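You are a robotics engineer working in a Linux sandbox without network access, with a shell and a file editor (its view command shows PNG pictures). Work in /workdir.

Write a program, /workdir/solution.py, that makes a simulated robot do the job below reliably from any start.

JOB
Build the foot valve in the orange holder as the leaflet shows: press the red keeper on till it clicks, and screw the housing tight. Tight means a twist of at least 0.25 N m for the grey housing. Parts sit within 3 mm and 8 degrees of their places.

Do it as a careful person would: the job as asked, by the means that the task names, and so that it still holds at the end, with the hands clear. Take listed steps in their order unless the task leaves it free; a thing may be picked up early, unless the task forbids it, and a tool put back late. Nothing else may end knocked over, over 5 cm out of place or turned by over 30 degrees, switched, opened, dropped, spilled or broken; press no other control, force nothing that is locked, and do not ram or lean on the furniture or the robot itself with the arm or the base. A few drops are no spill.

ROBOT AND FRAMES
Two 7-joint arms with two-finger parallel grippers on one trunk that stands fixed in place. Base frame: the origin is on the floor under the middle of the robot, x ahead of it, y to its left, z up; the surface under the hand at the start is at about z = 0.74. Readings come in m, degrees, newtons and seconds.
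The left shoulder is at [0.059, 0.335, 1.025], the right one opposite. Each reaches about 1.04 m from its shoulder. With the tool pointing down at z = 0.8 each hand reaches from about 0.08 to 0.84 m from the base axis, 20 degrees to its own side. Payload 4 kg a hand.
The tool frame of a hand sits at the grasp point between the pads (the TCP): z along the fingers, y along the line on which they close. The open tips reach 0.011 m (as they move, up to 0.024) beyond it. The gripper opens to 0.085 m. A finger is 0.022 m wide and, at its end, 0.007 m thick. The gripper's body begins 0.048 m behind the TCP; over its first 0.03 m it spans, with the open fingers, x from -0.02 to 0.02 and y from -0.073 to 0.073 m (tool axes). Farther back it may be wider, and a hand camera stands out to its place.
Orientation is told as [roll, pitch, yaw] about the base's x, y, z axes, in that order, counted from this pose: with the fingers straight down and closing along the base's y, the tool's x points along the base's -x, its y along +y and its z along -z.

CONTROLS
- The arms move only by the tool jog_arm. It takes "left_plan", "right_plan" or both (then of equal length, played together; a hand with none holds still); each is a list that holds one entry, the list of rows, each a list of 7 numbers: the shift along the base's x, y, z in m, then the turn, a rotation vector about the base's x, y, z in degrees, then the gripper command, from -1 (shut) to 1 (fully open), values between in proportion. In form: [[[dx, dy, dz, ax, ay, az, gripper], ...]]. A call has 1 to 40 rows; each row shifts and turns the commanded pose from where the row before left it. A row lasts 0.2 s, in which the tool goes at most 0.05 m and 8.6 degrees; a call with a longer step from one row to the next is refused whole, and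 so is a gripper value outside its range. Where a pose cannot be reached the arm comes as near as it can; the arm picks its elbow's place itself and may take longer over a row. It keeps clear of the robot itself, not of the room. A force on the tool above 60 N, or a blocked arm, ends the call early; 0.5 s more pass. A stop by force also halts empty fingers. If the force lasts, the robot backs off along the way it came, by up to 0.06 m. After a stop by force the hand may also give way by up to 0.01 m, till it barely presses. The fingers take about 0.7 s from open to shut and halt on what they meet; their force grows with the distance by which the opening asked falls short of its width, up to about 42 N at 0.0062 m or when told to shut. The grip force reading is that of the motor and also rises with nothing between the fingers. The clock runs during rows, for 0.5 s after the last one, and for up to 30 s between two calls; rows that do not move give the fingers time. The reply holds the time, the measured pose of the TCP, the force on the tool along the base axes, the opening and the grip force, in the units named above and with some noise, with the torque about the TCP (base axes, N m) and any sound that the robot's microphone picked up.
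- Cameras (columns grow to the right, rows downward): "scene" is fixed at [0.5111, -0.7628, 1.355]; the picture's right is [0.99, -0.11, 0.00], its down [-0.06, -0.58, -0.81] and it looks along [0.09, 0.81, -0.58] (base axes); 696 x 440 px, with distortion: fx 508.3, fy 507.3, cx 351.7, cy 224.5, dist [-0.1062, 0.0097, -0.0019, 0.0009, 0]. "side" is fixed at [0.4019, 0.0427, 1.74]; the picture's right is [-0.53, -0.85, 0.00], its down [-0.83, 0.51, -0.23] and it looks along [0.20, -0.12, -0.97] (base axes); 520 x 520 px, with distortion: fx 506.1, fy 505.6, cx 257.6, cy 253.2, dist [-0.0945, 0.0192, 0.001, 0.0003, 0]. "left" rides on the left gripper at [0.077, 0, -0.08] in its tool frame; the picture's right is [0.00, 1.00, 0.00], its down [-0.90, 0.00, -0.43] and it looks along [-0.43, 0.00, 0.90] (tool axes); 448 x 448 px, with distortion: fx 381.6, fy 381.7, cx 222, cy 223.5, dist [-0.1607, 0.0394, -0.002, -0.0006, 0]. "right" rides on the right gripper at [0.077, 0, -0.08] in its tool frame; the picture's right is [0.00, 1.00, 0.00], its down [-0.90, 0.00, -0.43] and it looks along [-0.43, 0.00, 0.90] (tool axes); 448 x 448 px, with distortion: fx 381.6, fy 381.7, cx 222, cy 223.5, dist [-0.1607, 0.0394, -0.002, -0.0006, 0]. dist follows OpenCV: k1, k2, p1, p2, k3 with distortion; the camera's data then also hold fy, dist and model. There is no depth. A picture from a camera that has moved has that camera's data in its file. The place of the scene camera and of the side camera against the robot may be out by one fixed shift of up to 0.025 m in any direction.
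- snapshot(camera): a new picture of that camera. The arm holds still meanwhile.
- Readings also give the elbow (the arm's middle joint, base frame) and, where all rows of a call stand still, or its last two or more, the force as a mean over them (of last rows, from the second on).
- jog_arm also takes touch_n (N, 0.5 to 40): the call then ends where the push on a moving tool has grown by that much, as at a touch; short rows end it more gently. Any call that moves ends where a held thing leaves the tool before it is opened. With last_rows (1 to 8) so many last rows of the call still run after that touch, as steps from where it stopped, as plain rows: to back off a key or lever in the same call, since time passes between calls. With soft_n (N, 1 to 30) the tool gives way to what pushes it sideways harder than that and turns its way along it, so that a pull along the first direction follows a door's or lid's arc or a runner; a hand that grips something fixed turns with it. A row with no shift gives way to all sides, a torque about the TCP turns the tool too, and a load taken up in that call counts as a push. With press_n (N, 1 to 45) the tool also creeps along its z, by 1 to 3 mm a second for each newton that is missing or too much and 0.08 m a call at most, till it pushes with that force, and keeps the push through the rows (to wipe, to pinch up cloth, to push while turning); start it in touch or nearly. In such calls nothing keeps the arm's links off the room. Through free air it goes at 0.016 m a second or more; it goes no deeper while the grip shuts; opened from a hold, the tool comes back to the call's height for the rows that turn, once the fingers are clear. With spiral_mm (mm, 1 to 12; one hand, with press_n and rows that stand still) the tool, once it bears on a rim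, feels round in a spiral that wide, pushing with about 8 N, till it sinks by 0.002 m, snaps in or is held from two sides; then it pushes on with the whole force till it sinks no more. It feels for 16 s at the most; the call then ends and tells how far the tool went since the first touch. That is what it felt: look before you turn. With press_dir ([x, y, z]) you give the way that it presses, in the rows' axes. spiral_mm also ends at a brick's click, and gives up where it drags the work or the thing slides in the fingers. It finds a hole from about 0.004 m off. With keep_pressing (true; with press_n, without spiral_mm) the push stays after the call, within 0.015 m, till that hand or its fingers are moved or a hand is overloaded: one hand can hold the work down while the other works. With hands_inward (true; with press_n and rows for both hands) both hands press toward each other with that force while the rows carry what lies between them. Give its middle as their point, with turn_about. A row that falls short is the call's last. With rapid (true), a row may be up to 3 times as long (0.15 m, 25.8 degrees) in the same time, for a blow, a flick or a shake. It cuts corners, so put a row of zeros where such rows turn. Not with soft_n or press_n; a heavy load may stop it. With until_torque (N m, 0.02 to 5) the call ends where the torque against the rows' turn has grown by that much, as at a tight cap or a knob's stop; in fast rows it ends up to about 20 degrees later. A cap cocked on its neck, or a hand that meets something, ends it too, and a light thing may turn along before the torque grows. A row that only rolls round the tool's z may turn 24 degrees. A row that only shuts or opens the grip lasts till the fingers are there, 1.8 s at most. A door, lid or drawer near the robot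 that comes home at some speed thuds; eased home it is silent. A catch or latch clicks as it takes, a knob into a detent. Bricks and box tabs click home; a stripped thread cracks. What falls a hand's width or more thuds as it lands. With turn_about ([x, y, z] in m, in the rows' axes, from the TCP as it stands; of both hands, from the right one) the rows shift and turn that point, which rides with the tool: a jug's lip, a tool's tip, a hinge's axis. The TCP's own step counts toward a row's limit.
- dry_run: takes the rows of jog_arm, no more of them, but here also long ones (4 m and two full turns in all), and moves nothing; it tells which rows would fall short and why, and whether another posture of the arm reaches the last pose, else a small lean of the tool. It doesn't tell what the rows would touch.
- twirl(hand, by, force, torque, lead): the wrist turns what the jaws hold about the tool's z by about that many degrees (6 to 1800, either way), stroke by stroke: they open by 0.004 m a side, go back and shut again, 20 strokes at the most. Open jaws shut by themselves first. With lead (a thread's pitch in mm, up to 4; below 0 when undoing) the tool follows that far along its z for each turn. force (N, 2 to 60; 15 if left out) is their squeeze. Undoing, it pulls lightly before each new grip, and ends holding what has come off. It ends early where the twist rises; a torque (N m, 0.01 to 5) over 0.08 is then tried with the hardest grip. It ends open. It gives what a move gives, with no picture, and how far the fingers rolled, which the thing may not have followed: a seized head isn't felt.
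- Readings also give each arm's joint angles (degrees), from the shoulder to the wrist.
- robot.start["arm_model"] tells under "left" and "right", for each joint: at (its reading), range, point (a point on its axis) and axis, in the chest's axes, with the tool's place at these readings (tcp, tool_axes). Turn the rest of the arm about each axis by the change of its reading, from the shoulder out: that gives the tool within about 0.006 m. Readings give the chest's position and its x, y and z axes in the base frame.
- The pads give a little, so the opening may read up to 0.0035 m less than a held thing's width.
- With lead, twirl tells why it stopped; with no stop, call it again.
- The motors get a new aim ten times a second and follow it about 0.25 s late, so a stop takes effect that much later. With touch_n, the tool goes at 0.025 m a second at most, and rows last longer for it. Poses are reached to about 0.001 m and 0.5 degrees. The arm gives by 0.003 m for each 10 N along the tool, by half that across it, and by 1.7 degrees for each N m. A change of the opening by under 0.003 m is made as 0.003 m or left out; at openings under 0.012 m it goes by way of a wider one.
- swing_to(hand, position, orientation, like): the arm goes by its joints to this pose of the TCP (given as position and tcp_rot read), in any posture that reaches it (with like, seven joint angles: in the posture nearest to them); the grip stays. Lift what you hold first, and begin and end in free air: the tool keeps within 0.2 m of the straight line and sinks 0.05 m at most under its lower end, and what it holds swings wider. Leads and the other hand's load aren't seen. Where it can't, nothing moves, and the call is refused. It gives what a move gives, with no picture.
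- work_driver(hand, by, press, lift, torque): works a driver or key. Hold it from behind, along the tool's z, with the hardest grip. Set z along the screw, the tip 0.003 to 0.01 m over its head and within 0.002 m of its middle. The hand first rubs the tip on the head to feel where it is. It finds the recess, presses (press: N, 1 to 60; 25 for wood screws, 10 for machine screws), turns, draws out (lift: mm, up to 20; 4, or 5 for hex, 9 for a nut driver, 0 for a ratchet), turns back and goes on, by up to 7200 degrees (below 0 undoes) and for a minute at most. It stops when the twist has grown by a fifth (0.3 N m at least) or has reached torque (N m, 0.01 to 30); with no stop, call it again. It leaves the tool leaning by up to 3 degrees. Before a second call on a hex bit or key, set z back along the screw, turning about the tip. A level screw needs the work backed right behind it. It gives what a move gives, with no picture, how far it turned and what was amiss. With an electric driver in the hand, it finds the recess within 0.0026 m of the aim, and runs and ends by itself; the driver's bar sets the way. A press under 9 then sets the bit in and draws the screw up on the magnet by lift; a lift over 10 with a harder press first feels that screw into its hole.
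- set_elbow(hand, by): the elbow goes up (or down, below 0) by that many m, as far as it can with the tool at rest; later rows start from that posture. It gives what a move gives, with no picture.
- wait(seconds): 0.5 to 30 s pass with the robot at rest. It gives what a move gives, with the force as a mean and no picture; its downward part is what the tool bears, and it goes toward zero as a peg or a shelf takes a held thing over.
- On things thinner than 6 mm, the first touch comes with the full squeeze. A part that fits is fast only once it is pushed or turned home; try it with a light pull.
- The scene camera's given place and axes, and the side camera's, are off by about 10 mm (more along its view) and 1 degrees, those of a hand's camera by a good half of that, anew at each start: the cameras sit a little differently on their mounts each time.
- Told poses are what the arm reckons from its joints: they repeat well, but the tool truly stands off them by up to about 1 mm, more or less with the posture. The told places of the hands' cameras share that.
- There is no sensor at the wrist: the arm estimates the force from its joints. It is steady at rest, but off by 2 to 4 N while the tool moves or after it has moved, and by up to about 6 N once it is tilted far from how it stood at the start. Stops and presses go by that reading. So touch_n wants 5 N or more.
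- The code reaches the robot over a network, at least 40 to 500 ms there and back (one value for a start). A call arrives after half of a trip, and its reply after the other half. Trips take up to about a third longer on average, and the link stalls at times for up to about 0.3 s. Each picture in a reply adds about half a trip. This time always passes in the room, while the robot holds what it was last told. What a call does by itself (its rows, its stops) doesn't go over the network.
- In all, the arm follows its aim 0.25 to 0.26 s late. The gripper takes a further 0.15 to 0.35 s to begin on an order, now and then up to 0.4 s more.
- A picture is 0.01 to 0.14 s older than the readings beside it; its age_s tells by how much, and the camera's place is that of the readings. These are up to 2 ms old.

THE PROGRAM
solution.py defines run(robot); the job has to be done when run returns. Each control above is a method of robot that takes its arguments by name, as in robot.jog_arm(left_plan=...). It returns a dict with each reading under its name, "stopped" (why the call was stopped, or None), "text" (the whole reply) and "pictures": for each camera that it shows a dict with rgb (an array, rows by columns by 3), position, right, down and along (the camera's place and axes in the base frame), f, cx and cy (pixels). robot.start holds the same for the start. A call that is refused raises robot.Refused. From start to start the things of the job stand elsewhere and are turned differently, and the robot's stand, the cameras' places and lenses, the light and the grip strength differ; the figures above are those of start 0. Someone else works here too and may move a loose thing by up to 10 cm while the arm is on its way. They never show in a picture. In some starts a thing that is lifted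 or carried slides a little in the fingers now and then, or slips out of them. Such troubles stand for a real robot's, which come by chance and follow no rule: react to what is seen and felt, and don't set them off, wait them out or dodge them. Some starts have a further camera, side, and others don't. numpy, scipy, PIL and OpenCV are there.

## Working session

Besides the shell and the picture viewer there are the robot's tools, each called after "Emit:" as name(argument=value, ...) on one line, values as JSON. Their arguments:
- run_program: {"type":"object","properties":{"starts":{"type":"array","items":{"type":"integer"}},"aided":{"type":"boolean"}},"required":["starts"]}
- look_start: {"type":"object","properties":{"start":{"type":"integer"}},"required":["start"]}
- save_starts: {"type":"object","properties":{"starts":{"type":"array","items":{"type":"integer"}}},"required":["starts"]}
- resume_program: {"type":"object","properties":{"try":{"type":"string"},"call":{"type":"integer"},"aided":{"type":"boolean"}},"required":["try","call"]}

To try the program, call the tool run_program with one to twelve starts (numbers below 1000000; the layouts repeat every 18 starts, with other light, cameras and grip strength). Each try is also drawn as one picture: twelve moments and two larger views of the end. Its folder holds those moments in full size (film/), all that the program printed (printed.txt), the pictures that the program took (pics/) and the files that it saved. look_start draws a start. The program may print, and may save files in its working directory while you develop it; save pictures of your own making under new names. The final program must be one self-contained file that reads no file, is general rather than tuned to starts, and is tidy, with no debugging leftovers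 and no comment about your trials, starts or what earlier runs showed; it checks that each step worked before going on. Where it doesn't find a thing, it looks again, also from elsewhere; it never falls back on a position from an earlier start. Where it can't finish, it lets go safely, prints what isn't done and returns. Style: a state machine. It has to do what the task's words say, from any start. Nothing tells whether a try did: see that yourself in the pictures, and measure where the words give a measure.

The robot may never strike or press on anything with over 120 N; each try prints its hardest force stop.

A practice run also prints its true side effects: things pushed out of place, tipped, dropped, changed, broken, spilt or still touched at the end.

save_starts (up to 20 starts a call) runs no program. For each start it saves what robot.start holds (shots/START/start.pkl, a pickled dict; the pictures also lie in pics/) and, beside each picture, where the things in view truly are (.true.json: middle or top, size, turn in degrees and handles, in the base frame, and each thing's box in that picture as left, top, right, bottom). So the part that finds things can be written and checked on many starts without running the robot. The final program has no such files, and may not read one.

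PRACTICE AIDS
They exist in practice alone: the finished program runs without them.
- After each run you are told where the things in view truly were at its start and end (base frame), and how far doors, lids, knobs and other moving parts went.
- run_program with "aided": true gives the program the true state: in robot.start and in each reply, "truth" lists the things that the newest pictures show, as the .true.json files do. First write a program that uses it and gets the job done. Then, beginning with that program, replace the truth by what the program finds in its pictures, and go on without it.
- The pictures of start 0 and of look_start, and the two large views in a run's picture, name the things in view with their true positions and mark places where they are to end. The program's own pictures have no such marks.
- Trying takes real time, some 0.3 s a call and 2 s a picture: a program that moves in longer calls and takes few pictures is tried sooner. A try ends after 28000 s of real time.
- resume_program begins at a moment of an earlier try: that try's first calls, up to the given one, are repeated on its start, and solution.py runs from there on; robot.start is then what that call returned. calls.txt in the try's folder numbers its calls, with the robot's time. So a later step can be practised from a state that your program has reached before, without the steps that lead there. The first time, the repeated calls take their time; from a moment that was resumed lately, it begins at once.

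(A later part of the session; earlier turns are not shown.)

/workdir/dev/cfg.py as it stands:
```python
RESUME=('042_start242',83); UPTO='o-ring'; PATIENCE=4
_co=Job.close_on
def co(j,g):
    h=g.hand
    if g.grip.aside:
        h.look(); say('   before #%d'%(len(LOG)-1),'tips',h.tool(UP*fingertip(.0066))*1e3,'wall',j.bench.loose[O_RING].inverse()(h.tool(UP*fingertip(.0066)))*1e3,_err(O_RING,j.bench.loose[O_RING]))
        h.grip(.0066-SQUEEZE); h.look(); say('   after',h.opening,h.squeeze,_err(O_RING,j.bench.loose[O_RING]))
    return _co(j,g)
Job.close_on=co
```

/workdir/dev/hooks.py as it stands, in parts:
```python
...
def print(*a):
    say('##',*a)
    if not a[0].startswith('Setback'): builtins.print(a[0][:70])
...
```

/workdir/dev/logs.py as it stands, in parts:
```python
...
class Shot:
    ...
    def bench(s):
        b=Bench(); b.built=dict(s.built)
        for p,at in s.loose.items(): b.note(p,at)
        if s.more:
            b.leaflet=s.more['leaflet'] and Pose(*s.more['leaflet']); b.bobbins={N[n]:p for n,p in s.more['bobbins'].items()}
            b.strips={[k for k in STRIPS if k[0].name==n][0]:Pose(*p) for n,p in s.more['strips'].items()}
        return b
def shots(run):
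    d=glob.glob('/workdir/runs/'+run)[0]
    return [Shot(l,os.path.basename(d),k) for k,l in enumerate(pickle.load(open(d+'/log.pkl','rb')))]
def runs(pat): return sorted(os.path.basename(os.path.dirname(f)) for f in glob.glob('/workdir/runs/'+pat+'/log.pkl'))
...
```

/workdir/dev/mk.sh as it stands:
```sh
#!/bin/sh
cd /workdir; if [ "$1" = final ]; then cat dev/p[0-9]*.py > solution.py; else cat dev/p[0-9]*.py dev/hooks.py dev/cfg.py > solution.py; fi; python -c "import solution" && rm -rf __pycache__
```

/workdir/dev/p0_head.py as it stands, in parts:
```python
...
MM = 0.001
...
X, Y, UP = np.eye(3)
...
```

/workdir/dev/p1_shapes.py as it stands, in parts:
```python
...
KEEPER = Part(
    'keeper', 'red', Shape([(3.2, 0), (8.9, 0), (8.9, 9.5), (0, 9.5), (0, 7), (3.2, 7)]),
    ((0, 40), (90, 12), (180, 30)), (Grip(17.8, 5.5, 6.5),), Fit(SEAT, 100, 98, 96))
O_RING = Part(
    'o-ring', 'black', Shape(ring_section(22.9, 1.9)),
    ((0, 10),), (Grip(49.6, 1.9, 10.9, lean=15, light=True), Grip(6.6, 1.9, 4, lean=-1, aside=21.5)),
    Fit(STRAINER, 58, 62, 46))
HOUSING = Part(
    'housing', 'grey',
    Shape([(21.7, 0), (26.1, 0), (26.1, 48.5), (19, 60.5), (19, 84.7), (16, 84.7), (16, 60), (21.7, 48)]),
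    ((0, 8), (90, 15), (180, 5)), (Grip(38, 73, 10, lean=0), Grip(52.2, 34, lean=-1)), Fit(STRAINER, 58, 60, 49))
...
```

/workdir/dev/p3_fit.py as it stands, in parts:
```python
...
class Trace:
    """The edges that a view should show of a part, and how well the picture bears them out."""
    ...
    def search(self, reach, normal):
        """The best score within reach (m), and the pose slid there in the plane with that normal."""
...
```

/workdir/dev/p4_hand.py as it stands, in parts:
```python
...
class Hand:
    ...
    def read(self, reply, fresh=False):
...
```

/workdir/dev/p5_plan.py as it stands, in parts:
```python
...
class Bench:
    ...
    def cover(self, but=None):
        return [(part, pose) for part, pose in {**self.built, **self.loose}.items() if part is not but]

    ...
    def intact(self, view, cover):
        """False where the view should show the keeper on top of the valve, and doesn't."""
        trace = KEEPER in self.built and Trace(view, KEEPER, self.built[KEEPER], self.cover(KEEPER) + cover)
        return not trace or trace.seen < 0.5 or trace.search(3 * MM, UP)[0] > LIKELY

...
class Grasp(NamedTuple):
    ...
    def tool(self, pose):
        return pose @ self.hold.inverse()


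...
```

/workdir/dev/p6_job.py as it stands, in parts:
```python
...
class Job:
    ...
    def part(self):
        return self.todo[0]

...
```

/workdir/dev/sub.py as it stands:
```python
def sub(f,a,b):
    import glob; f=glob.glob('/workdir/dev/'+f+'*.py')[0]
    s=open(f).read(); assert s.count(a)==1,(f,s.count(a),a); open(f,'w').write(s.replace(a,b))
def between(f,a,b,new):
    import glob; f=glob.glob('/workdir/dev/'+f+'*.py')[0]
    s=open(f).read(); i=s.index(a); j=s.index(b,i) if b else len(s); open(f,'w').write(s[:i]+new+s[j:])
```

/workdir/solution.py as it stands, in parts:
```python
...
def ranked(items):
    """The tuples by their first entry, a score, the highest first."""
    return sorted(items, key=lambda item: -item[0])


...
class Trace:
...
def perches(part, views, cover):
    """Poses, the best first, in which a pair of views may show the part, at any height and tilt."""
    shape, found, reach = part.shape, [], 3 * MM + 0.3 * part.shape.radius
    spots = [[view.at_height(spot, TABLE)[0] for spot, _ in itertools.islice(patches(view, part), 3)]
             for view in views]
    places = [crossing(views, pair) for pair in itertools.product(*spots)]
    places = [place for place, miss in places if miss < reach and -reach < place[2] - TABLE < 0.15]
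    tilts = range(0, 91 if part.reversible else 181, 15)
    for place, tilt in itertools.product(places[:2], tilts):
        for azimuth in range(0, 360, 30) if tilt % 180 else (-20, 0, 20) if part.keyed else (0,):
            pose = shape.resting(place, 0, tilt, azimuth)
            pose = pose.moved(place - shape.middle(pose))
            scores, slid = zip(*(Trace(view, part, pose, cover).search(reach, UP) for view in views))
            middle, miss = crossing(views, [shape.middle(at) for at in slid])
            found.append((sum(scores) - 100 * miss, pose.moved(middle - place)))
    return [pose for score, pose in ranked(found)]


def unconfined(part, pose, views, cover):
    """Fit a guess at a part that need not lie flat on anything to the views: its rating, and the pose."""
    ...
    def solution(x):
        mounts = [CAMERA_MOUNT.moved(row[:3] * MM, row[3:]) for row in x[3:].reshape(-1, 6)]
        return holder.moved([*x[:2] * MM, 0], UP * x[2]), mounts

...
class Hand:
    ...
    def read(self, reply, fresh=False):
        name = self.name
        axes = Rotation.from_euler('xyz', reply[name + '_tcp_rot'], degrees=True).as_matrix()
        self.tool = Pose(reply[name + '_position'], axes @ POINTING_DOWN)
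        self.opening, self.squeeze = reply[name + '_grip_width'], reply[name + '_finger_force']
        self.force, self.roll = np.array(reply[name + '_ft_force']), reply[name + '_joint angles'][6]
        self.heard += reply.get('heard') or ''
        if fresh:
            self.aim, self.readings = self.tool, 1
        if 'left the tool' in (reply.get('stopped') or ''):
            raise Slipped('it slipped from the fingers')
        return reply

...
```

```bash
cd /workdir && : > dev/cfg.py && sh dev/mk.sh && cat dev/lib.py && cat > /tmp/intact.py <<'E'
exec(open('/workdir/dev/logs.py').read())
res=[]
for r in runs('03[0-9]*')+runs('04*'):
    try: S=shots(r)
    except Exception as e: continue
    for s in S:
        if s.state=='INSERT' and s.part in (O_RING,HOUSING) and s.hold:
            b=s.bench(); cov=[(s.part,s.tool@s.hold)]
            if KEEPER not in b.built: continue
            t=Trace(s.view,KEEPER,b.built[KEEPER],b.cover(KEEPER)+cov)
            res.append((t.search(3*MM,UP)[0],t.seen,r,s.k,s.part.name,b.intact(s.view,cov)))
res.sort()
print(len(res))
for x in res[:10]: print(x)
print(min(x[1] for x in res))
E
python /tmp/intact.py
```

```text
import pickle,sys,glob,json,os
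_src=''.join(open('/workdir/dev/'+f).read() for f in sorted(os.listdir('/workdir/dev')) if f[0]=='p' and f[1].isdigit() and f.endswith('.py'))
exec(compile(_src,'solution_src','exec'))
def rot_of(rpy): return Rotation.from_euler('xyz',rpy,degrees=True).as_matrix()@POINTING_DOWN
def overlay(view,items,half=80,sc=4,centre=None,flip=False):
    c=view.project(items[0][1](np.array([0,0,items[0][0].height/2]))) if centre is None else np.array(centre)
    M=np.array([[sc,0,-(c[0]-half)*sc],[0,sc,-(c[1]-half)*sc]],float); n=int(2*half*sc)
    im=cv2.warpAffine(np.ascontiguousarray(view.rgb[...,::-1]),M,(n,n),flags=cv2.INTER_CUBIC)
    for shape,pose in items:
        idx,border=shape.edges(pose.inverse()(view.camera.p)); P=pose(shape.middles[idx])
        ok=view.shows(P); uv=view.project(P)@M[:,:2].T+M[:,2]
        for q,b,o in zip(uv,border,ok):
            if o: cv2.circle(im,(int(round(q[0])),int(round(q[1]))),1,(0,255,0) if b else (255,0,255),-1)
    return im[::-1,::-1].copy() if flip else im
def grid(ims,cols,size=None):
    if size: ims=[cv2.resize(i,(size,size),interpolation=cv2.INTER_AREA) for i in ims]
    H=max(i.shape[0] for i in ims); W=max(i.shape[1] for i in ims); rows=(len(ims)+cols-1)//cols
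    M=np.zeros((rows*H,cols*W,3),np.uint8)
    for k,i in enumerate(ims): M[k//cols*H:k//cols*H+i.shape[0],k%cols*W:k%cols*W+i.shape[1]]=i
    return M
131
(np.float64(0.09507197920129928), np.float64(0.8852459016393442), '042_start244', 97, 'o-ring', np.False_)
(np.float64(0.19730013716564432), np.float64(1.0), '033_start0', 209, 'housing', np.False_)
(np.float64(0.1981701473871751), np.float64(1.0), '033_start0', 207, 'housing', np.False_)
(np.float64(0.20001742910942846), np.float64(1.0), '033_start0', 208, 'housing', np.False_)
(np.float64(0.21494813260001044), np.float64(1.0), '033_start0', 212, 'housing', np.False_)
(np.float64(0.21613182415423243), np.float64(1.0), '033_start0', 213, 'housing', np.False_)
(np.float64(0.2189361168606937), np.float64(1.0), '033_start0', 206, 'housing', np.False_)
(np.float64(0.22319504344081212), np.float64(1.0), '033_start0', 210, 'housing', np.False_)
(np.float64(0.24124285789817873), np.float64(1.0), '033_start0', 211, 'housing', np.False_)
(np.float64(0.24306863242279902), np.float64(1.0), '033_start0', 232, 'housing', np.False_)
0.6
```

```bash
cd /workdir && sed -i 's/for x in res\[:10\]: print(x)/for x in res[:26]: print("%.2f %.2f"%x[:2],*x[2:])/' /tmp/intact.py && python /tmp/intact.py; python dev/sum.py '033_start0'; cat /tmp/v.py; python /tmp/v.py 033_start0 200 206 232
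```

```text
131
0.10 0.89 042_start244 97 o-ring False
0.20 1.00 033_start0 209 housing False
0.20 1.00 033_start0 207 housing False
0.20 1.00 033_start0 208 housing False
0.21 1.00 033_start0 212 housing False
0.22 1.00 033_start0 213 housing False
0.22 1.00 033_start0 206 housing False
0.22 1.00 033_start0 210 housing False
0.24 1.00 033_start0 211 housing False
0.24 1.00 033_start0 232 housing False
0.26 1.00 033_start0 238 housing False
0.26 1.00 033_start0 237 housing False
0.26 1.00 033_start0 234 housing False
0.26 1.00 033_start0 235 housing False
0.28 1.00 033_start0 239 housing False
0.28 1.00 033_start0 236 housing False
0.28 1.00 033_start0 233 housing False
0.90 0.68 033_start3 104 o-ring True
1.02 0.62 031_start216 65 o-ring True
1.05 0.75 042_start249 99 o-ring True
1.05 0.66 037_start251 73 o-ring True
1.06 0.75 030_start208 97 o-ring True
1.07 0.72 042_start254 96 o-ring True
1.08 0.73 031_start221 64 o-ring True
1.08 0.77 030_start206 68 o-ring True
1.09 0.72 030_start205 64 o-ring True
0.6
033_start0 t 1824 | seat: L [e19 t0/0] P (r6 -5/0 φ5) I v | disc: L P (l32 0/0 φ0) I I v | flan: L P (l13.8 -10/0 φ10) <slipped from fingers> L P (l13.8 -10/0 φ10) I v | spri: L P (r12 0/0 φ0) I <slipped from fingers> L none none <is not where seemed to be> L SV TS L [e1 t90/90] P (r12 -20/0 φ70) I v | keep: L P (r17.8 5/0 φ5) I FD L none none <is not where seemed to be> L SV TS L P (l17.8 0/0 φ0) I v C | hous: L [e1 t90/90] P (r52.2 25/30 φ65) I SD L P (l38 0/0 φ0) I <slipped from fingers> L none none <is not where seemed to be> L SV TS L [e1 t90/90] P (l52.2 35/0 φ55) I FD L [e315 t5/89] none none <is not where seemed to be> L SV TS L [e1 t90/89] P (r52.2 35/0 φ55) I SD L P (l38 0/0 φ0) I SC v <is not fast in its place> L none [e4 t4/0] P (l38 -1/0 φ0) I I I I I I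 I I I SD HELD <left arm was held up> SD HELD <left a
exec(open('/workdir/dev/logs.py').read())
S=shots(sys.argv[1]); ims=[label(cv2.imdecode(S[int(k)]._p['rgb'],1).copy(),k+' '+S[int(k)].tag) for k in sys.argv[2:]]
while len(ims)%3: ims.append(ims[0]*0)
cv2.imwrite('/tmp/v.png',np.vstack([np.hstack(ims[i:i+3]) for i in range(0,len(ims),3)])[...,::-1])
```

View /tmp/v.png

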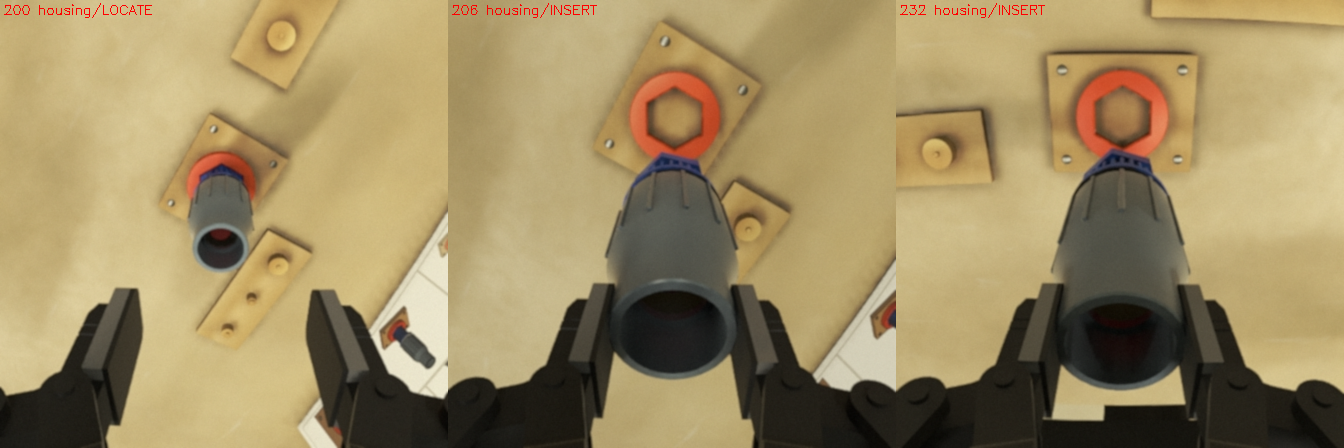

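```bash
cd /workdir && echo "FLIP0={'flange':-90}; DROPS0={'o-ring':.9}; UPTO='o-ring'" > dev/cfg.py && sh dev/mk.sh
```

```text
(no output)
```

Emit:
run_program(starts=[244,257,248,242,249,254], aided=true)

```text
start 244: the program ran to its end; ended at 936 s after 522 calls; force stops 0; side effects: none; picture: runs/045_start244/film.png
truly, at the start (base frame, m): blue strainer middle [0.583, 0.335, 0.769], turned -24.0 degrees; stemmed seat middle [0.593, 0.159, 0.764], turned 34.0 degrees; rubber disc middle [0.714, 0.125, 0.761], turned -81.0 degrees; brass flange middle [0.75, -0.101, 0.764], turned -114.0 degrees; steel spring middle [0.751, -0.001, 0.747], turned -30.0 degrees; black o-ring middle [0.702, 0.199, 0.761], turned -81.0 degrees; red keeper middle [0.706, -0.202, 0.764], turned -114.0 degrees; grey housing middle [0.539, -0.112, 0.766], turned -178.0 degrees; short bobbin strip middle [0.708, 0.162, 0.751], turned -81.0 degrees; long bobbin strip middle [0.728, -0.152, 0.751], turned -114.0 degrees
truly, at the end (base frame, m): blue strainer middle [0.618, 0.05, 0.779], turned -30.0 degrees; stemmed seat middle [0.619, 0.05, 0.826], turned 33.0 degrees; rubber disc middle [0.619, 0.051, 0.816], turned -76.0 degrees; brass flange middle [0.619, 0.05, 0.824], turned -29.0 degrees; steel spring middle [0.619, 0.05, 0.836], turned -21.0 degrees; black o-ring middle [0.618, 0.051, 0.798], turned 60.0 degrees; red keeper middle [0.619, 0.05, 0.85], turned -116.0 degrees; grey housing middle [0.54, -0.112, 0.766], turned -178.0 degrees
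The foot valve is built: the keeper has clicked and the housing is tig

start 257: the program ran to its end; ended at 928 s after 508 calls; force stops 0; side effects: none; picture: runs/045_start257/film.png
truly, at the start (base frame, m): blue strainer middle [0.684, 0.029, 0.769], turned 108.0 degrees; stemmed seat middle [0.57, -0.15, 0.764], turned -118.0 degrees; rubber disc middle [0.634, 0.168, 0.761], turned -126.0 degrees; brass flange middle [0.646, -0.056, 0.764], turned -71.0 degrees; steel spring middle [0.697, -0.126, 0.755], turned 106.0 degrees; black o-ring middle [0.678, 0.228, 0.761], turned -126.0 degrees; red keeper middle [0.682, -0.159, 0.764], turned -71.0 degrees; grey housing middle [0.43, -0.033, 0.766], turned -151.0 degrees; short bobbin strip middle [0.656, 0.198, 0.751], turned -126.0 degrees; long bobbin strip middle [0.664, -0.107, 0.751], turned -71.0 degrees; foot valve leaflet middle [0.907, 0.096, 0.873], turned -88.0 degrees
truly, at the end (base frame, m): blue strainer middle [0.569, 0.05, 0.779], turned 90.0 degrees; stemmed seat middle [0.568, 0.05, 0.826], turned -120.0 degrees; rubber disc middle [0.569, 0.05, 0.816], turned -127.0 degrees; brass flange middle [0.568, 0.051, 0.824], turned -76.0 degrees; steel spring middle [0.569, 0.049, 0.836], turned 106.0 degrees; black o-ring middle [0.568, 0.05, 0.798], turned -125.0 degrees; red keeper middle [0.568, 0.05, 0.85], turned -70.0 degrees; grey housing middle [0.43, -0.033, 0.766], turned -151.0 degrees
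The foot valve is built: the keeper has clicked and the housing is tig

start 248: the program ran to its end; ended at 819 s after 512 calls; force stops 0; side effects: none; picture: runs/045_start248/film.png
truly, at the start (base frame, m): blue strainer middle [0.513, 0.297, 0.769], turned -125.0 degrees; stemmed seat middle [0.75, 0.109, 0.764], turned 78.0 degrees; rubber disc middle [0.712, 0.228, 0.761], turned -93.0 degrees; brass flange middle [0.615, 0.014, 0.764], turned -120.0 degrees; steel spring middle [0.758, 0.054, 0.747], turned -96.0 degrees; black o-ring middle [0.716, 0.303, 0.761], turned -93.0 degrees; red keeper middle [0.559, -0.081, 0.764], turned -120.0 degrees; grey housing middle [0.751, -0.041, 0.766], turned -117.0 degrees; long bobbin strip middle [0.587, -0.033, 0.751], turned -120.0 degrees; short bobbin strip middle [0.714, 0.266, 0.751], turned -93.0 degrees
truly, at the end (base frame, m): blue strainer middle [0.618, 0.15, 0.779], turned 150.0 degrees; stemmed seat middle [0.619, 0.149, 0.826], turned 90.0 degrees; rubber disc middle [0.619, 0.149, 0.816], turned -96.0 degrees; brass flange middle [0.619, 0.15, 0.824], turned -98.0 degrees; steel spring middle [0.619, 0.149, 0.836], turned -98.0 degrees; black o-ring middle [0.618, 0.149, 0.798], turned -97.0 degrees; red keeper middle [0.619, 0.149, 0.85], turned -121.0 degrees; grey housing middle [0.751, -0.041, 0.766], turned -117.0 degrees
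The foot valve is built: the keeper has clicked and the housing is tig

start 242: the program ran to its end; ended at 725 s after 454 calls; force stops 0; side effects: none; picture: runs/045_start242/film.png
truly, at the start (base frame, m): blue strainer middle [0.576, 0.031, 0.769], turned 48.0 degrees; stemmed seat middle [0.578, 0.368, 0.764], turned 45.0 degrees; rubber disc middle [0.676, 0.31, 0.761], turned -101.0 degrees; brass flange middle [0.703, 0.048, 0.764], turned -93.0 degrees; steel spring middle [0.652, -0.051, 0.746], turned 88.0 degrees; black o-ring middle [0.69, 0.384, 0.761], turned -101.0 degrees; red keeper middle [0.698, -0.062, 0.764], turned -93.0 degrees; grey housing middle [0.457, 0.083, 0.766], turned 152.0 degrees; short bobbin strip middle [0.683, 0.347, 0.751], turned -101.0 degrees; long bobbin strip middle [0.7, -0.007, 0.751], turned -93.0 degrees
truly, at the end (base frame, m): blue strainer middle [0.618, 0.15, 0.779], turned 30.0 degrees; stemmed seat middle [0.619, 0.15, 0.826], turned 46.0 degrees; rubber disc middle [0.619, 0.15, 0.816], turned -100.0 degrees; brass flange middle [0.619, 0.15, 0.824], turned -175.0 degrees; steel spring middle [0.619, 0.151, 0.836], turned 76.0 degrees; black o-ring middle [0.619, 0.15, 0.798], turned -99.0 degrees; red keeper middle [0.619, 0.15, 0.85], turned -92.0 degrees; grey housing middle [0.457, 0.083, 0.766], turned 152.0 degrees; short bobbin strip middle [0.683, 0.347, 0.751], turned -101.0 degrees
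The foot valve is built: the keeper has clicked and the housing is tig

start 249: the program ran to its end; ended at 751 s after 444 calls; force stops 0; side effects: none; picture: runs/045_start249/film.png
truly, at the start (base frame, m): blue strainer middle [0.502, 0.276, 0.769], turned -74.0 degrees; stemmed seat middle [0.53, -0.021, 0.764], turned 165.0 degrees; rubber disc middle [0.712, 0.159, 0.761], turned -66.0 degrees; brass flange middle [0.608, -0.009, 0.764], turned -92.0 degrees; steel spring middle [0.643, -0.26, 0.747], turned -31.0 degrees; black o-ring middle [0.682, 0.228, 0.761], turned -66.0 degrees; red keeper middle [0.605, -0.119, 0.764], turned -92.0 degrees; grey housing middle [0.75, -0.181, 0.766], turned 124.0 degrees; short bobbin strip middle [0.697, 0.193, 0.751], turned -66.0 degrees; long bobbin strip middle [0.606, -0.064, 0.751], turned -92.0 degrees
truly, at the end (base frame, m): blue strainer middle [0.618, 0.1, 0.779], turned -90.0 degrees; stemmed seat middle [0.619, 0.1, 0.826], turned 165.0 degrees; rubber disc middle [0.619, 0.101, 0.816], turned -66.0 degrees; brass flange middle [0.618, 0.1, 0.824], turned 152.0 degrees; steel spring middle [0.619, 0.1, 0.836], turned -16.0 degrees; black o-ring middle [0.619, 0.1, 0.798], turned -66.0 degrees; red keeper middle [0.619, 0.1, 0.85], turned -92.0 degrees; grey housing middle [0.75, -0.181, 0.766], turned 124.0 degrees
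The foot valve is built: the keeper has clicked and the housing is tig

start 254: the program ran to its end; ended at 679 s after 406 calls; force stops 0; side effects: none; picture: runs/045_start254/film.png
truly, at the start (base frame, m): blue strainer middle [0.667, 0.15, 0.769], turned 146.0 degrees; stemmed seat middle [0.346, -0.003, 0.764], turned -121.0 degrees; rubber disc middle [0.493, 0.186, 0.761], turned -108.0 degrees; brass flange middle [0.634, -0.049, 0.764], turned -64.0 degrees; steel spring middle [0.545, -0.06, 0.747], turned -175.0 degrees; black o-ring middle [0.517, 0.257, 0.761], turned -108.0 degrees; red keeper middle [0.683, -0.148, 0.764], turned -64.0 degrees; grey housing middle [0.491, -0.212, 0.766], turned 118.0 degrees; short bobbin strip middle [0.505, 0.222, 0.751], turned -108.0 degrees; long bobbin strip middle [0.659, -0.099, 0.751], turned -64.0 degrees
truly, at the end (base frame, m): blue strainer middle [0.518, 0.05, 0.779], turned 150.0 degrees; stemmed seat middle [0.518, 0.049, 0.826], turned -120.0 degrees; rubber disc middle [0.518, 0.049, 0.816], turned -107.0 degrees; brass flange middle [0.518, 0.049, 0.824], turned -75.0 degrees; steel spring middle [0.518, 0.049, 0.836], turned -178.0 degrees; black o-ring middle [0.518, 0.05, 0.798], turned -109.0 degrees; red keeper middle [0.518, 0.049, 0.85], turned -62.0 degrees; grey housing middle [0.491, -0.212, 0.766], turned 118.0 degrees; short bobbin strip middle [0.505, 0.222, 0.751], turned -108.0 degrees
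The foot valve is built: the keeper has clicked and the housing is tig
```

```bash
cd /workdir && python dev/sum.py '045*' | cut -c1-900
```

```text
045_start242 t 719 | stra: SV CAL TS L P (l40.6 0/0 φ0) <is not where was> L P (l40.6 0/0 φ0) I v | disc: L P (l32 0/0 φ0) I I v | flan: L P (l13.8 0/0 φ0) I FD L [e0 t180/180] [e0 t180/180] P (l27.8 30/0 φ150) I SD L P (l13.8 5/0 φ5) I v | spri: L [e0 t90/90] P (r12 0/0 φ90) I v | o-ri: L P (l49.6 0/0 φ0) FD <slipped from fingers> L P (l49.6 0/0 φ0) I v
045_start244 t 928 | flan: L P (r13.8 -5/0 φ5) I FD L P (r13.8 0/0 φ0) I FD L P (l13.8 0/0 φ0) I FD L [e1 t180/180] [e1 t180/180] P (l27.8 30/0 φ150) I SD L P (l13.8 5/0 φ5) SWING I v | o-ri: L P (l49.6 0/0 φ0) I FD <slipped from fingers> L [e1 t30/150] [e1 t30/150] P (l6.6 9/7 φ20) I SD L P (l49.6 0/0 φ0) I v
045_start248 t 813 | stra: SV CAL TS L P (l40.6 0/0 φ0) <slipped from fingers> L [e1 t82/82] [e1 t82/82] P (l51 -42/0 φ40) I SD L P (l40.6 0/0 φ0) I v | flan: L P (l13.8 0/0 φ0) I FD L P (l13.8 0/0 φ0) I FD L [e1 t180/180] [e1 t180/180] P (l27.8 30/0 φ150) I SD L P (l13.8 5/0 φ5) <slipped from fingers> L P (l13.8 0/0 φ0) I v | o-ri: L P (l49.6 0/0 φ0) FD <slipped from fingers> L P (l49.6 0/0 φ0) I v
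045_start249 t 744 | flan: L P (l13.8 0/0 φ0) I FD L [e1 t180/180] [e1 t180/180] P (r27.8 30/0 φ150) I SD L P (l13.8 5/0 φ5) I v | o-ri: L P (l49.6 0/0 φ0) I FD <slipped from fingers> L P (l49.6 0/0 φ0) I v
045_start254 t 672 | flan: L P (r13.8 0/0 φ0) I FD L none [e0 t180/180] [e0 t180/180] P (r27.8 30/0 φ150) I SD L P (l13.8 5/0 φ5) I v | spri: L P (l12 0/0 φ0) <is not where was> L P (l12 0/0 φ0) I v
045_start257 t 921 | flan: L P (r13.8 0/0 φ0) I FD L P (l13.8 0/0 φ0) I FD L P (r13.8 0/0 φ0) I FD L [e3 t0/0] [e3 t0/0] P (r13.8 0/0 φ0) I I I I I v | spri: L [e3 t0/0] P (r12 0/0 φ0) I v | keep: L [e3 t0/0] P (r17.8 0/0 φ0) I v C | o-ri: L P (l49.6 0/0 φ0) I FD <slipped from fingers> L [e1 t19/19] [e1 t19/19] P (l6.6 -11/-9 φ5) I SD L P (l49.6 0/0 φ0) I v
```

```bash
cd /workdir && sh dev/mk.sh final && cp solution.py dev/solution_final_a.py && awk 'length>120{print FILENAME": "FNR": "length}' dev/p[0-9]*.py; python -m pyflakes solution.py 2>&1 | head; python - <<'E'
import ast,re,collections
s=open('/workdir/solution.py').read(); t=ast.parse(s)
words=collections.Counter(re.findall(r'[A-Za-z_]\w*',s))
for n in ast.walk(t):
    if isinstance(n,(ast.FunctionDef,ast.ClassDef)) and words[n.name]<2: print('once def',n.name)
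    if isinstance(n,ast.Name) and isinstance(n.ctx,ast.Store) and words[n.id]<2: print('once name',n.id,n.lineno)
    if isinstance(n,ast.Attribute) and isinstance(n.ctx,ast.Store) and words[n.attr]<2: print('once attr',n.attr,n.lineno)
for f in ast.walk(t):
    if isinstance(f,ast.FunctionDef):
        st={n.id for n in ast.walk(f) if isinstance(n,ast.Name) and isinstance(n.ctx,ast.Store)}|{a.arg for a in f.args.args}
        ld={n.id for n in ast.walk(f) if isinstance(n,ast.Name) and isinstance(n.ctx,ast.Load)}
        u=st-ld-{'_','self'}
        if u: print(f.name,u)
attrs=collections.Counter(n.attr for n in ast.walk(t) if isinstance(n,ast.Attribute) and isinstance(n.ctx,ast.Load))
print({n.attr for n in ast.walk(t) if isinstance(n,ast.Attribute) and isinstance(n.ctx,ast.Store)}-set(attrs))
print(len(s.splitlines()))
E
```

```text
python3.13: No module named pyflakes
once def __call__
once def __matmul__
once def take_stock
once def locate
once def insert
once def screw
once def inspect
once def next_part
once def lose
once def recover
once def finish
perches {'score'}
{'force'}
1764
```

```bash
cd /workdir && python - <<'E'
exec(open('dev/sub.py').read())
sub('p4',"""        self.force, self.roll = np.array(reply[name + '_ft_force']), reply[name + '_joint angles'][6]
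""","""        self.roll = reply[name + '_joint angles'][6]
""")
sub('p3',"    return [pose for score, pose in ranked(found)]\n\n\ndef unconfined","    return [pose for _, pose in ranked(found)]\n\n\ndef unconfined")
s=open('dev/hooks.py').read().replace("h.force","np.array(CUR['last'][h.name+'_ft_force'])"); open('dev/hooks.py','w').write(s)
E
sh dev/mk.sh final && cp solution.py dev/solution_final_a.py && grep -n "truth\|open(" solution.py
```

```text
(no output)
```

Emit:
run_program(starts=[300,301,302,303,304,305,306,307,308,309,310,311])

```text
start 300: the program ran to its end; ended at 896 s after 479 calls; force stops 0; side effects: none; picture: runs/046_start300/film.png
truly, at the start (base frame, m): blue strainer middle [0.432, 0.057, 0.769], turned 11.0 degrees; stemmed seat middle [0.526, 0.181, 0.764], turned -21.0 degrees; rubber disc middle [0.654, 0.226, 0.761], turned -97.0 degrees; brass flange middle [0.645, -0.128, 0.764], turned -103.0 degrees; steel spring middle [0.709, -0.048, 0.747], turned 111.0 degrees; black o-ring middle [0.663, 0.3, 0.761], turned -97.0 degrees; red keeper middle [0.622, -0.235, 0.764], turned -103.0 degrees; grey housing middle [0.697, -0.35, 0.766], turned 177.0 degrees; long bobbin strip middle [0.633, -0.181, 0.751], turned -103.0 degrees; short bobbin strip middle [0.658, 0.263, 0.751], turned -97.0 degrees; foot valve leaflet middle [0.877, 0.144, 0.873], turned -85.0 degrees
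truly, at the end (base frame, m): blue strainer middle [0.568, 0.051, 0.779], turned 30.0 degrees; stemmed seat middle [0.569, 0.051, 0.826], turned -24.0 degrees; rubber disc middle [0.569, 0.05, 0.816], turned -97.0 degrees; brass flange middle [0.569, 0.051, 0.824], turned -103.0 degrees; steel spring middle [0.569, 0.051, 0.836], turned 110.0 degrees; black o-ring middle [0.569, 0.05, 0.798], turned -94.0 degrees; red keeper middle [0.569, 0.051, 0.85], turned -103.0 degrees; grey housing middle [0.568, 0.051, 0.842], turned 139.0 degrees; short bobbin strip middle [0.658, 0.263, 0.751], turned -97.0 degrees
Setback with the housing: it slipped from the fingers
Setback with the housing: it is not where it seemed to be
The foot valve is built: the keeper has clicked and the housing is tight.

start 301: the program ran to its end; ended at 808 s after 380 calls; force stops 0; side effects: none; picture: runs/046_start301/film.png
truly, at the start (base frame, m): blue strainer middle [0.39, -0.032, 0.769], turned 90.0 degrees; stemmed seat middle [0.62, -0.02, 0.764], turned 158.0 degrees; rubber disc middle [0.586, 0.128, 0.761], turned -79.0 degrees; brass flange middle [0.598, -0.16, 0.764], turned -71.0 degrees; steel spring middle [0.57, -0.357, 0.747], turned 163.0 degrees; black o-ring middle [0.571, 0.202, 0.761], turned -79.0 degrees; red keeper middle [0.634, -0.264, 0.764], turned -71.0 degrees; grey housing middle [0.444, -0.154, 0.766], turned 78.0 degrees; long bobbin strip middle [0.616, -0.212, 0.751], turned -71.0 degrees; short bobbin strip middle [0.579, 0.165, 0.751], turned -79.0 degrees
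truly, at the end (base frame, m): blue strainer middle [0.518, 0.0, 0.779], turned 90.0 degrees; stemmed seat middle [0.518, 0.0, 0.826], turned 150.0 degrees; rubber disc middle [0.517, 0.0, 0.816], turned -85.0 degrees; brass flange middle [0.517, -0.001, 0.824], turned -74.0 degrees; steel spring middle [0.517, 0.0, 0.836], turned 172.0 degrees; black o-ring middle [0.518, 0.0, 0.798], turned -76.0 degrees; red keeper middle [0.518, 0.0, 0.85], turned -78.0 degrees; grey housing middle [0.518, 0.0, 0.842], turned 166.0 degrees
The foot valve is built: the keeper has clicked and the housing is tight.

start 302: the program ran to its end; ended at 724 s after 396 calls; force stops 0; side effects: none; picture: runs/046_start302/film.png
truly, at the start (base frame, m): blue strainer middle [0.513, 0.297, 0.769], turned -125.0 degrees; stemmed seat middle [0.75, 0.109, 0.764], turned 78.0 degrees; rubber disc middle [0.712, 0.228, 0.761], turned -93.0 degrees; brass flange middle [0.615, 0.014, 0.764], turned -120.0 degrees; steel spring middle [0.758, 0.054, 0.747], turned -96.0 degrees; black o-ring middle [0.716, 0.303, 0.761], turned -93.0 degrees; red keeper middle [0.559, -0.081, 0.764], turned -120.0 degrees; grey housing middle [0.751, -0.041, 0.766], turned -117.0 degrees; long bobbin strip middle [0.587, -0.033, 0.751], turned -120.0 degrees
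truly, at the end (base frame, m): blue strainer middle [0.618, 0.15, 0.779], turned -151.0 degrees; stemmed seat middle [0.618, 0.15, 0.826], turned 83.0 degrees; rubber disc middle [0.618, 0.15, 0.816], turned -91.0 degrees; brass flange middle [0.617, 0.15, 0.824], turned -117.0 degrees; steel spring middle [0.617, 0.15, 0.836], turned -91.0 degrees; black o-ring middle [0.619, 0.15, 0.798], turned -91.0 degrees; red keeper middle [0.618, 0.15, 0.85], turned -116.0 degrees; grey housing middle [0.618, 0.15, 0.842], turned 168.0 degrees
Setback with the housing: it is not where it was
The foot valve is built: the keeper has clicked and the housing is tight.

start 303: the program ran to its end; ended at 781 s after 390 calls; force stops 0; side effects: none; picture: runs/046_start303/film.png
truly, at the start (base frame, m): blue strainer middle [0.502, 0.276, 0.769], turned -74.0 degrees; stemmed seat middle [0.53, -0.021, 0.764], turned 165.0 degrees; rubber disc middle [0.712, 0.159, 0.761], turned -66.0 degrees; brass flange middle [0.608, -0.009, 0.764], turned -92.0 degrees; steel spring middle [0.643, -0.26, 0.747], turned -31.0 degrees; black o-ring middle [0.682, 0.228, 0.761], turned -66.0 degrees; red keeper middle [0.605, -0.119, 0.764], turned -92.0 degrees; grey housing middle [0.75, -0.181, 0.766], turned 124.0 degrees; short bobbin strip middle [0.697, 0.193, 0.751], turned -66.0 degrees; long bobbin strip middle [0.606, -0.064, 0.751], turned -92.0 degrees; foot valve leaflet middle [0.9, 0.138, 0.873], turned -83.0 degrees
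truly, at the end (base frame, m): blue strainer middle [0.618, 0.1, 0.779], turned -91.0 degrees; stemmed seat middle [0.618, 0.1, 0.826], turned 165.0 degrees; rubber disc middle [0.618, 0.1, 0.816], turned -60.0 degrees; brass flange middle [0.618, 0.1, 0.824], turned -91.0 degrees; steel spring middle [0.618, 0.099, 0.836], turned 1.0 degrees; black o-ring middle [0.618, 0.1, 0.798], turned -65.0 degrees; red keeper middle [0.618, 0.1, 0.85], turned -91.0 degrees; grey housing middle [0.618, 0.1, 0.842], turned -71.0 degrees
The foot valve is built: the keeper has clicked and the housing is tight.

start 304: the program ran to its end; ended at 942 s after 434 calls; force stops 0; side effects: none; picture: runs/046_start304/film.png
truly, at the start (base frame, m): blue strainer middle [0.484, 0.055, 0.769], turned 69.0 degrees; stemmed seat middle [0.398, -0.154, 0.764], turned -42.0 degrees; rubber disc middle [0.615, 0.186, 0.761], turned -86.0 degrees; brass flange middle [0.668, -0.106, 0.764], turned -90.0 degrees; steel spring middle [0.73, -0.174, 0.747], turned 52.0 degrees; black o-ring middle [0.61, 0.261, 0.761], turned -86.0 degrees; red keeper middle [0.669, -0.216, 0.764], turned -90.0 degrees; grey housing middle [0.49, -0.055, 0.766], turned 77.0 degrees; long bobbin strip middle [0.668, -0.161, 0.751], turned -90.0 degrees; short bobbin strip middle [0.613, 0.224, 0.751], turned -86.0 degrees
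truly, at the end (base frame, m): blue strainer middle [0.618, 0.0, 0.779], turned 88.0 degrees; stemmed seat middle [0.618, 0.0, 0.826], turned -32.0 degrees; rubber disc middle [0.619, 0.0, 0.816], turned -63.0 degrees; brass flange middle [0.619, 0.0, 0.824], turned -93.0 degrees; steel spring middle [0.618, -0.001, 0.836], turned 50.0 degrees; black o-ring middle [0.619, 0.0, 0.798], turned -88.0 degrees; red keeper middle [0.618, 0.0, 0.85], turned -92.0 degrees; grey housing middle [0.618, 0.0, 0.842], turned -161.0 degrees; short bobbin strip middle [0.613, 0.224, 0.751], turned -86.0 degrees
Setback with the seat: it is not where it was
The foot valve is built: the keeper has clicked and the housing is tight.

start 305: the program ran to its end; ended at 924 s after 434 calls; force stops 0; side effects: none; picture: runs/046_start305/film.png
truly, at the start (base frame, m): blue strainer middle [0.459, 0.117, 0.769], turned -23.0 degrees; stemmed seat middle [0.725, 0.0, 0.764], turned 36.0 degrees; rubber disc middle [0.61, 0.228, 0.761], turned -98.0 degrees; brass flange middle [0.65, -0.037, 0.764], turned -95.0 degrees; steel spring middle [0.741, 0.084, 0.747], turned 83.0 degrees; black o-ring middle [0.621, 0.303, 0.761], turned -98.0 degrees; red keeper middle [0.641, -0.147, 0.764], turned -95.0 degrees; grey housing middle [0.468, -0.04, 0.766], turned 29.0 degrees; long bobbin strip middle [0.645, -0.092, 0.751], turned -95.0 degrees; short bobbin strip middle [0.616, 0.265, 0.751], turned -98.0 degrees
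truly, at the end (base frame, m): blue strainer middle [0.618, 0.1, 0.779], turned 30.0 degrees; stemmed seat middle [0.618, 0.101, 0.826], turned 41.0 degrees; rubber disc middle [0.618, 0.101, 0.816], turned -96.0 degrees; brass flange middle [0.618, 0.101, 0.824], turned -99.0 degrees; steel spring middle [0.618, 0.1, 0.836], turned 79.0 degrees; black o-ring middle [0.618, 0.1, 0.798], turned -99.0 degrees; red keeper middle [0.618, 0.101, 0.85], turned -79.0 degrees; grey housing middle [0.618, 0.1, 0.842], turned 169.0 degrees; short bobbin strip middle [0.616, 0.265, 0.751], turned -98.0 degrees
Setback with the strainer: it slipped from the fingers
The foot valve is built: the keeper has clicked and the housing is tight.

start 306: the program ran to its end; ended at 793 s after 417 calls; force stops 0; side effects: none; picture: runs/046_start306/film.png
truly, at the start (base frame, m): blue strainer middle [0.503, -0.02, 0.769], turned 80.0 degrees; stemmed seat middle [0.798, -0.114, 0.764], turned 73.0 degrees; rubber disc middle [0.592, 0.197, 0.761], turned -88.0 degrees; brass flange middle [0.718, 0.003, 0.764], turned -89.0 degrees; steel spring middle [0.613, -0.216, 0.747], turned -152.0 degrees; black o-ring middle [0.59, 0.271, 0.761], turned -88.0 degrees; red keeper middle [0.719, -0.107, 0.764], turned -89.0 degrees; grey housing middle [0.758, -0.338, 0.766], turned 47.0 degrees; short bobbin strip middle [0.591, 0.234, 0.751], turned -88.0 degrees; long bobbin strip middle [0.719, -0.052, 0.751], turned -89.0 degrees
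truly, at the end (base frame, m): blue strainer middle [0.618, 0.05, 0.779], turned 88.0 degrees; stemmed seat middle [0.619, 0.05, 0.826], turned 57.0 degrees; rubber disc middle [0.619, 0.049, 0.816], turned -94.0 degrees; brass flange middle [0.619, 0.049, 0.824], turned -92.0 degrees; steel spring middle [0.619, 0.048, 0.836], turned -155.0 degrees; black o-ring middle [0.618, 0.051, 0.798], turned -92.0 degrees; red keeper middle [0.619, 0.05, 0.85], turned -101.0 degrees; grey housing middle [0.618, 0.05, 0.842], turned 170.0 degrees; short bobbin strip middle [0.591, 0.234, 0.751], turned -88.0 degrees
The foot valve is built: the keeper has clicked and the housing is tight.

start 307: the program ran to its end; ended at 863 s after 442 calls; force stops 0; side effects: none; picture: runs/046_start307/film.png
truly, at the start (base frame, m): blue strainer middle [0.39, -0.079, 0.769], turned 180.0 degrees; stemmed seat middle [0.686, -0.154, 0.764], turned -43.0 degrees; rubber disc middle [0.549, 0.13, 0.761], turned -76.0 degrees; brass flange middle [0.608, -0.124, 0.764], turned -106.0 degrees; steel spring middle [0.457, -0.271, 0.747], turned 78.0 degrees; black o-ring middle [0.532, 0.203, 0.761], turned -76.0 degrees; red keeper middle [0.578, -0.23, 0.764], turned -106.0 degrees; grey housing middle [0.41, -0.375, 0.766], turned -41.0 degrees; short bobbin strip middle [0.541, 0.166, 0.751], turned -76.0 degrees; long bobbin strip middle [0.593, -0.177, 0.751], turned -106.0 degrees
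truly, at the end (base frame, m): blue strainer middle [0.518, -0.05, 0.779], turned 149.0 degrees; stemmed seat middle [0.518, -0.05, 0.826], turned -34.0 degrees; rubber disc middle [0.518, -0.05, 0.816], turned -72.0 degrees; brass flange middle [0.518, -0.05, 0.824], turned -102.0 degrees; steel spring middle [0.518, -0.05, 0.836], turned 83.0 degrees; black o-ring middle [0.518, -0.05, 0.798], turned -73.0 degrees; red keeper middle [0.518, -0.05, 0.85], turned -100.0 degrees; grey housing middle [0.518, -0.05, 0.842], turned 78.0 degrees; short bobbin strip middle [0.541, 0.167, 0.751], turned -76.0 degrees
Setback with the o-ring: the fingers get no hold on it
The foot valve is built: the keeper has clicked and the housing is tight.

start 308: the program ran to its end; ended at 735 s after 391 calls; force stops 0; side effects: none; picture: runs/046_start308/film.png
truly, at the start (base frame, m): blue strainer middle [0.667, 0.15, 0.769], turned 146.0 degrees; stemmed seat middle [0.346, -0.003, 0.764], turned -121.0 degrees; rubber disc middle [0.493, 0.186, 0.761], turned -108.0 degrees; brass flange middle [0.634, -0.049, 0.764], turned -64.0 degrees; steel spring middle [0.545, -0.06, 0.747], turned -175.0 degrees; black o-ring middle [0.517, 0.257, 0.761], turned -108.0 degrees; red keeper middle [0.683, -0.148, 0.764], turned -64.0 degrees; grey housing middle [0.491, -0.212, 0.766], turned 118.0 degrees; short bobbin strip middle [0.505, 0.222, 0.751], turned -108.0 degrees; long bobbin strip middle [0.659, -0.099, 0.751], turned -64.0 degrees; foot valve leaflet middle [0.871, 0.01, 0.873], turned -100.0 degrees
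truly, at the end (base frame, m): blue strainer middle [0.518, 0.05, 0.779], turned 151.0 degrees; stemmed seat middle [0.518, 0.051, 0.826], turned -119.0 degrees; rubber disc middle [0.518, 0.051, 0.816], turned -107.0 degrees; brass flange middle [0.518, 0.05, 0.824], turned -61.0 degrees; steel spring middle [0.518, 0.052, 0.836], turned -174.0 degrees; black o-ring middle [0.518, 0.05, 0.798], turned -108.0 degrees; red keeper middle [0.518, 0.051, 0.85], turned -61.0 degrees; grey housing middle [0.518, 0.05, 0.842], turned -71.0 degrees; short bobbin strip middle [0.505, 0.222, 0.751], turned -108.0 degrees
The foot valve is built: the keeper has clicked and the housing is tight.

start 309: the program ran to its end; ended at 747 s after 384 calls; force stops 0; side effects: none; picture: runs/046_start309/film.png
truly, at the start (base frame, m): blue strainer middle [0.586, 0.196, 0.769], turned -28.0 degrees; stemmed seat middle [0.503, -0.214, 0.764], turned 127.0 degrees; rubber disc middle [0.694, 0.212, 0.761], turned -93.0 degrees; brass flange middle [0.65, -0.085, 0.764], turned -127.0 degrees; steel spring middle [0.615, -0.278, 0.747], turned 53.0 degrees; black o-ring middle [0.698, 0.287, 0.761], turned -93.0 degrees; red keeper middle [0.584, -0.173, 0.764], turned -127.0 degrees; grey housing middle [0.442, -0.075, 0.766], turned -173.0 degrees; short bobbin strip middle [0.696, 0.25, 0.751], turned -93.0 degrees; long bobbin strip middle [0.617, -0.129, 0.751], turned -127.0 degrees; foot valve leaflet middle [0.86, 0.003, 0.873], turned -92.0 degrees
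truly, at the end (base frame, m): blue strainer middle [0.568, 0.05, 0.779], turned -31.0 degrees; stemmed seat middle [0.568, 0.05, 0.826], turned 120.0 degrees; rubber disc middle [0.568, 0.05, 0.816], turned -94.0 degrees; brass flange middle [0.569, 0.05, 0.824], turned -125.0 degrees; black o-ring middle [0.569, 0.05, 0.798], turned -90.0 degrees; red keeper middle [0.568, 0.05, 0.85], turned -126.0 degrees; grey housing middle [0.568, 0.05, 0.842], turned 46.0 degrees
The foot valve is built: the keeper has clicked and the housing is tight.

start 310: the program ran to its end; ended at 778 s after 379 calls; force stops 0; side effects: none; picture: runs/046_start310/film.png
truly, at the start (base frame, m): blue strainer middle [0.732, -0.026, 0.769], turned -24.0 degrees; stemmed seat middle [0.572, -0.444, 0.764], turned -112.0 degrees; rubber disc middle [0.646, 0.075, 0.761], turned -80.0 degrees; brass flange middle [0.673, -0.202, 0.764], turned -96.0 degrees; steel spring middle [0.568, 0.091, 0.747], turned 66.0 degrees; black o-ring middle [0.633, 0.148, 0.761], turned -80.0 degrees; red keeper middle [0.662, -0.312, 0.764], turned -96.0 degrees; grey housing middle [0.398, -0.164, 0.766], turned 64.0 degrees; short bobbin strip middle [0.64, 0.112, 0.751], turned -80.0 degrees; long bobbin strip middle [0.667, -0.257, 0.751], turned -96.0 degrees
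truly, at the end (base frame, m): blue strainer middle [0.618, -0.05, 0.779], turned -32.0 degrees; rubber disc middle [0.618, -0.051, 0.816], turned 34.0 degrees; brass flange middle [0.618, -0.05, 0.824], turned -100.0 degrees; steel spring middle [0.618, -0.051, 0.836], turned 63.0 degrees; black o-ring middle [0.618, -0.049, 0.798], turned -84.0 degrees; grey housing middle [0.618, -0.05, 0.842], turned -161.0 degrees
The foot valve is built: the keeper has clicked and the housing is tight.

start 311: the program ran to its end; ended at 770 s after 383 calls; force stops 0; side effects: none; picture: runs/046_start311/film.png
truly, at the start (base frame, m): blue strainer middle [0.684, 0.029, 0.769], turned 108.0 degrees; stemmed seat middle [0.57, -0.15, 0.764], turned -118.0 degrees; rubber disc middle [0.633, 0.168, 0.761], turned -126.0 degrees; brass flange middle [0.646, -0.055, 0.764], turned -71.0 degrees; steel spring middle [0.697, -0.125, 0.755], turned 106.0 degrees; black o-ring middle [0.678, 0.228, 0.761], turned -126.0 degrees; red keeper middle [0.682, -0.159, 0.764], turned -71.0 degrees; grey housing middle [0.43, -0.033, 0.766], turned -151.0 degrees; short bobbin strip middle [0.656, 0.198, 0.751], turned -126.0 degrees; long bobbin strip middle [0.664, -0.107, 0.751], turned -71.0 degrees
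truly, at the end (base frame, m): blue strainer middle [0.568, 0.05, 0.779], turned 89.0 degrees; stemmed seat middle [0.568, 0.05, 0.826], turned -121.0 degrees; rubber disc middle [0.568, 0.05, 0.816], turned -128.0 degrees; brass flange middle [0.568, 0.05, 0.824], turned -74.0 degrees; steel spring middle [0.567, 0.049, 0.836], turned 105.0 degrees; black o-ring middle [0.568, 0.05, 0.798], turned -126.0 degrees; red keeper middle [0.568, 0.05, 0.85], turned -71.0 degrees; grey housing middle [0.568, 0.05, 0.842], turned 52.0 degrees
The foot valve is built: the keeper has clicked and the housing is tight.
```

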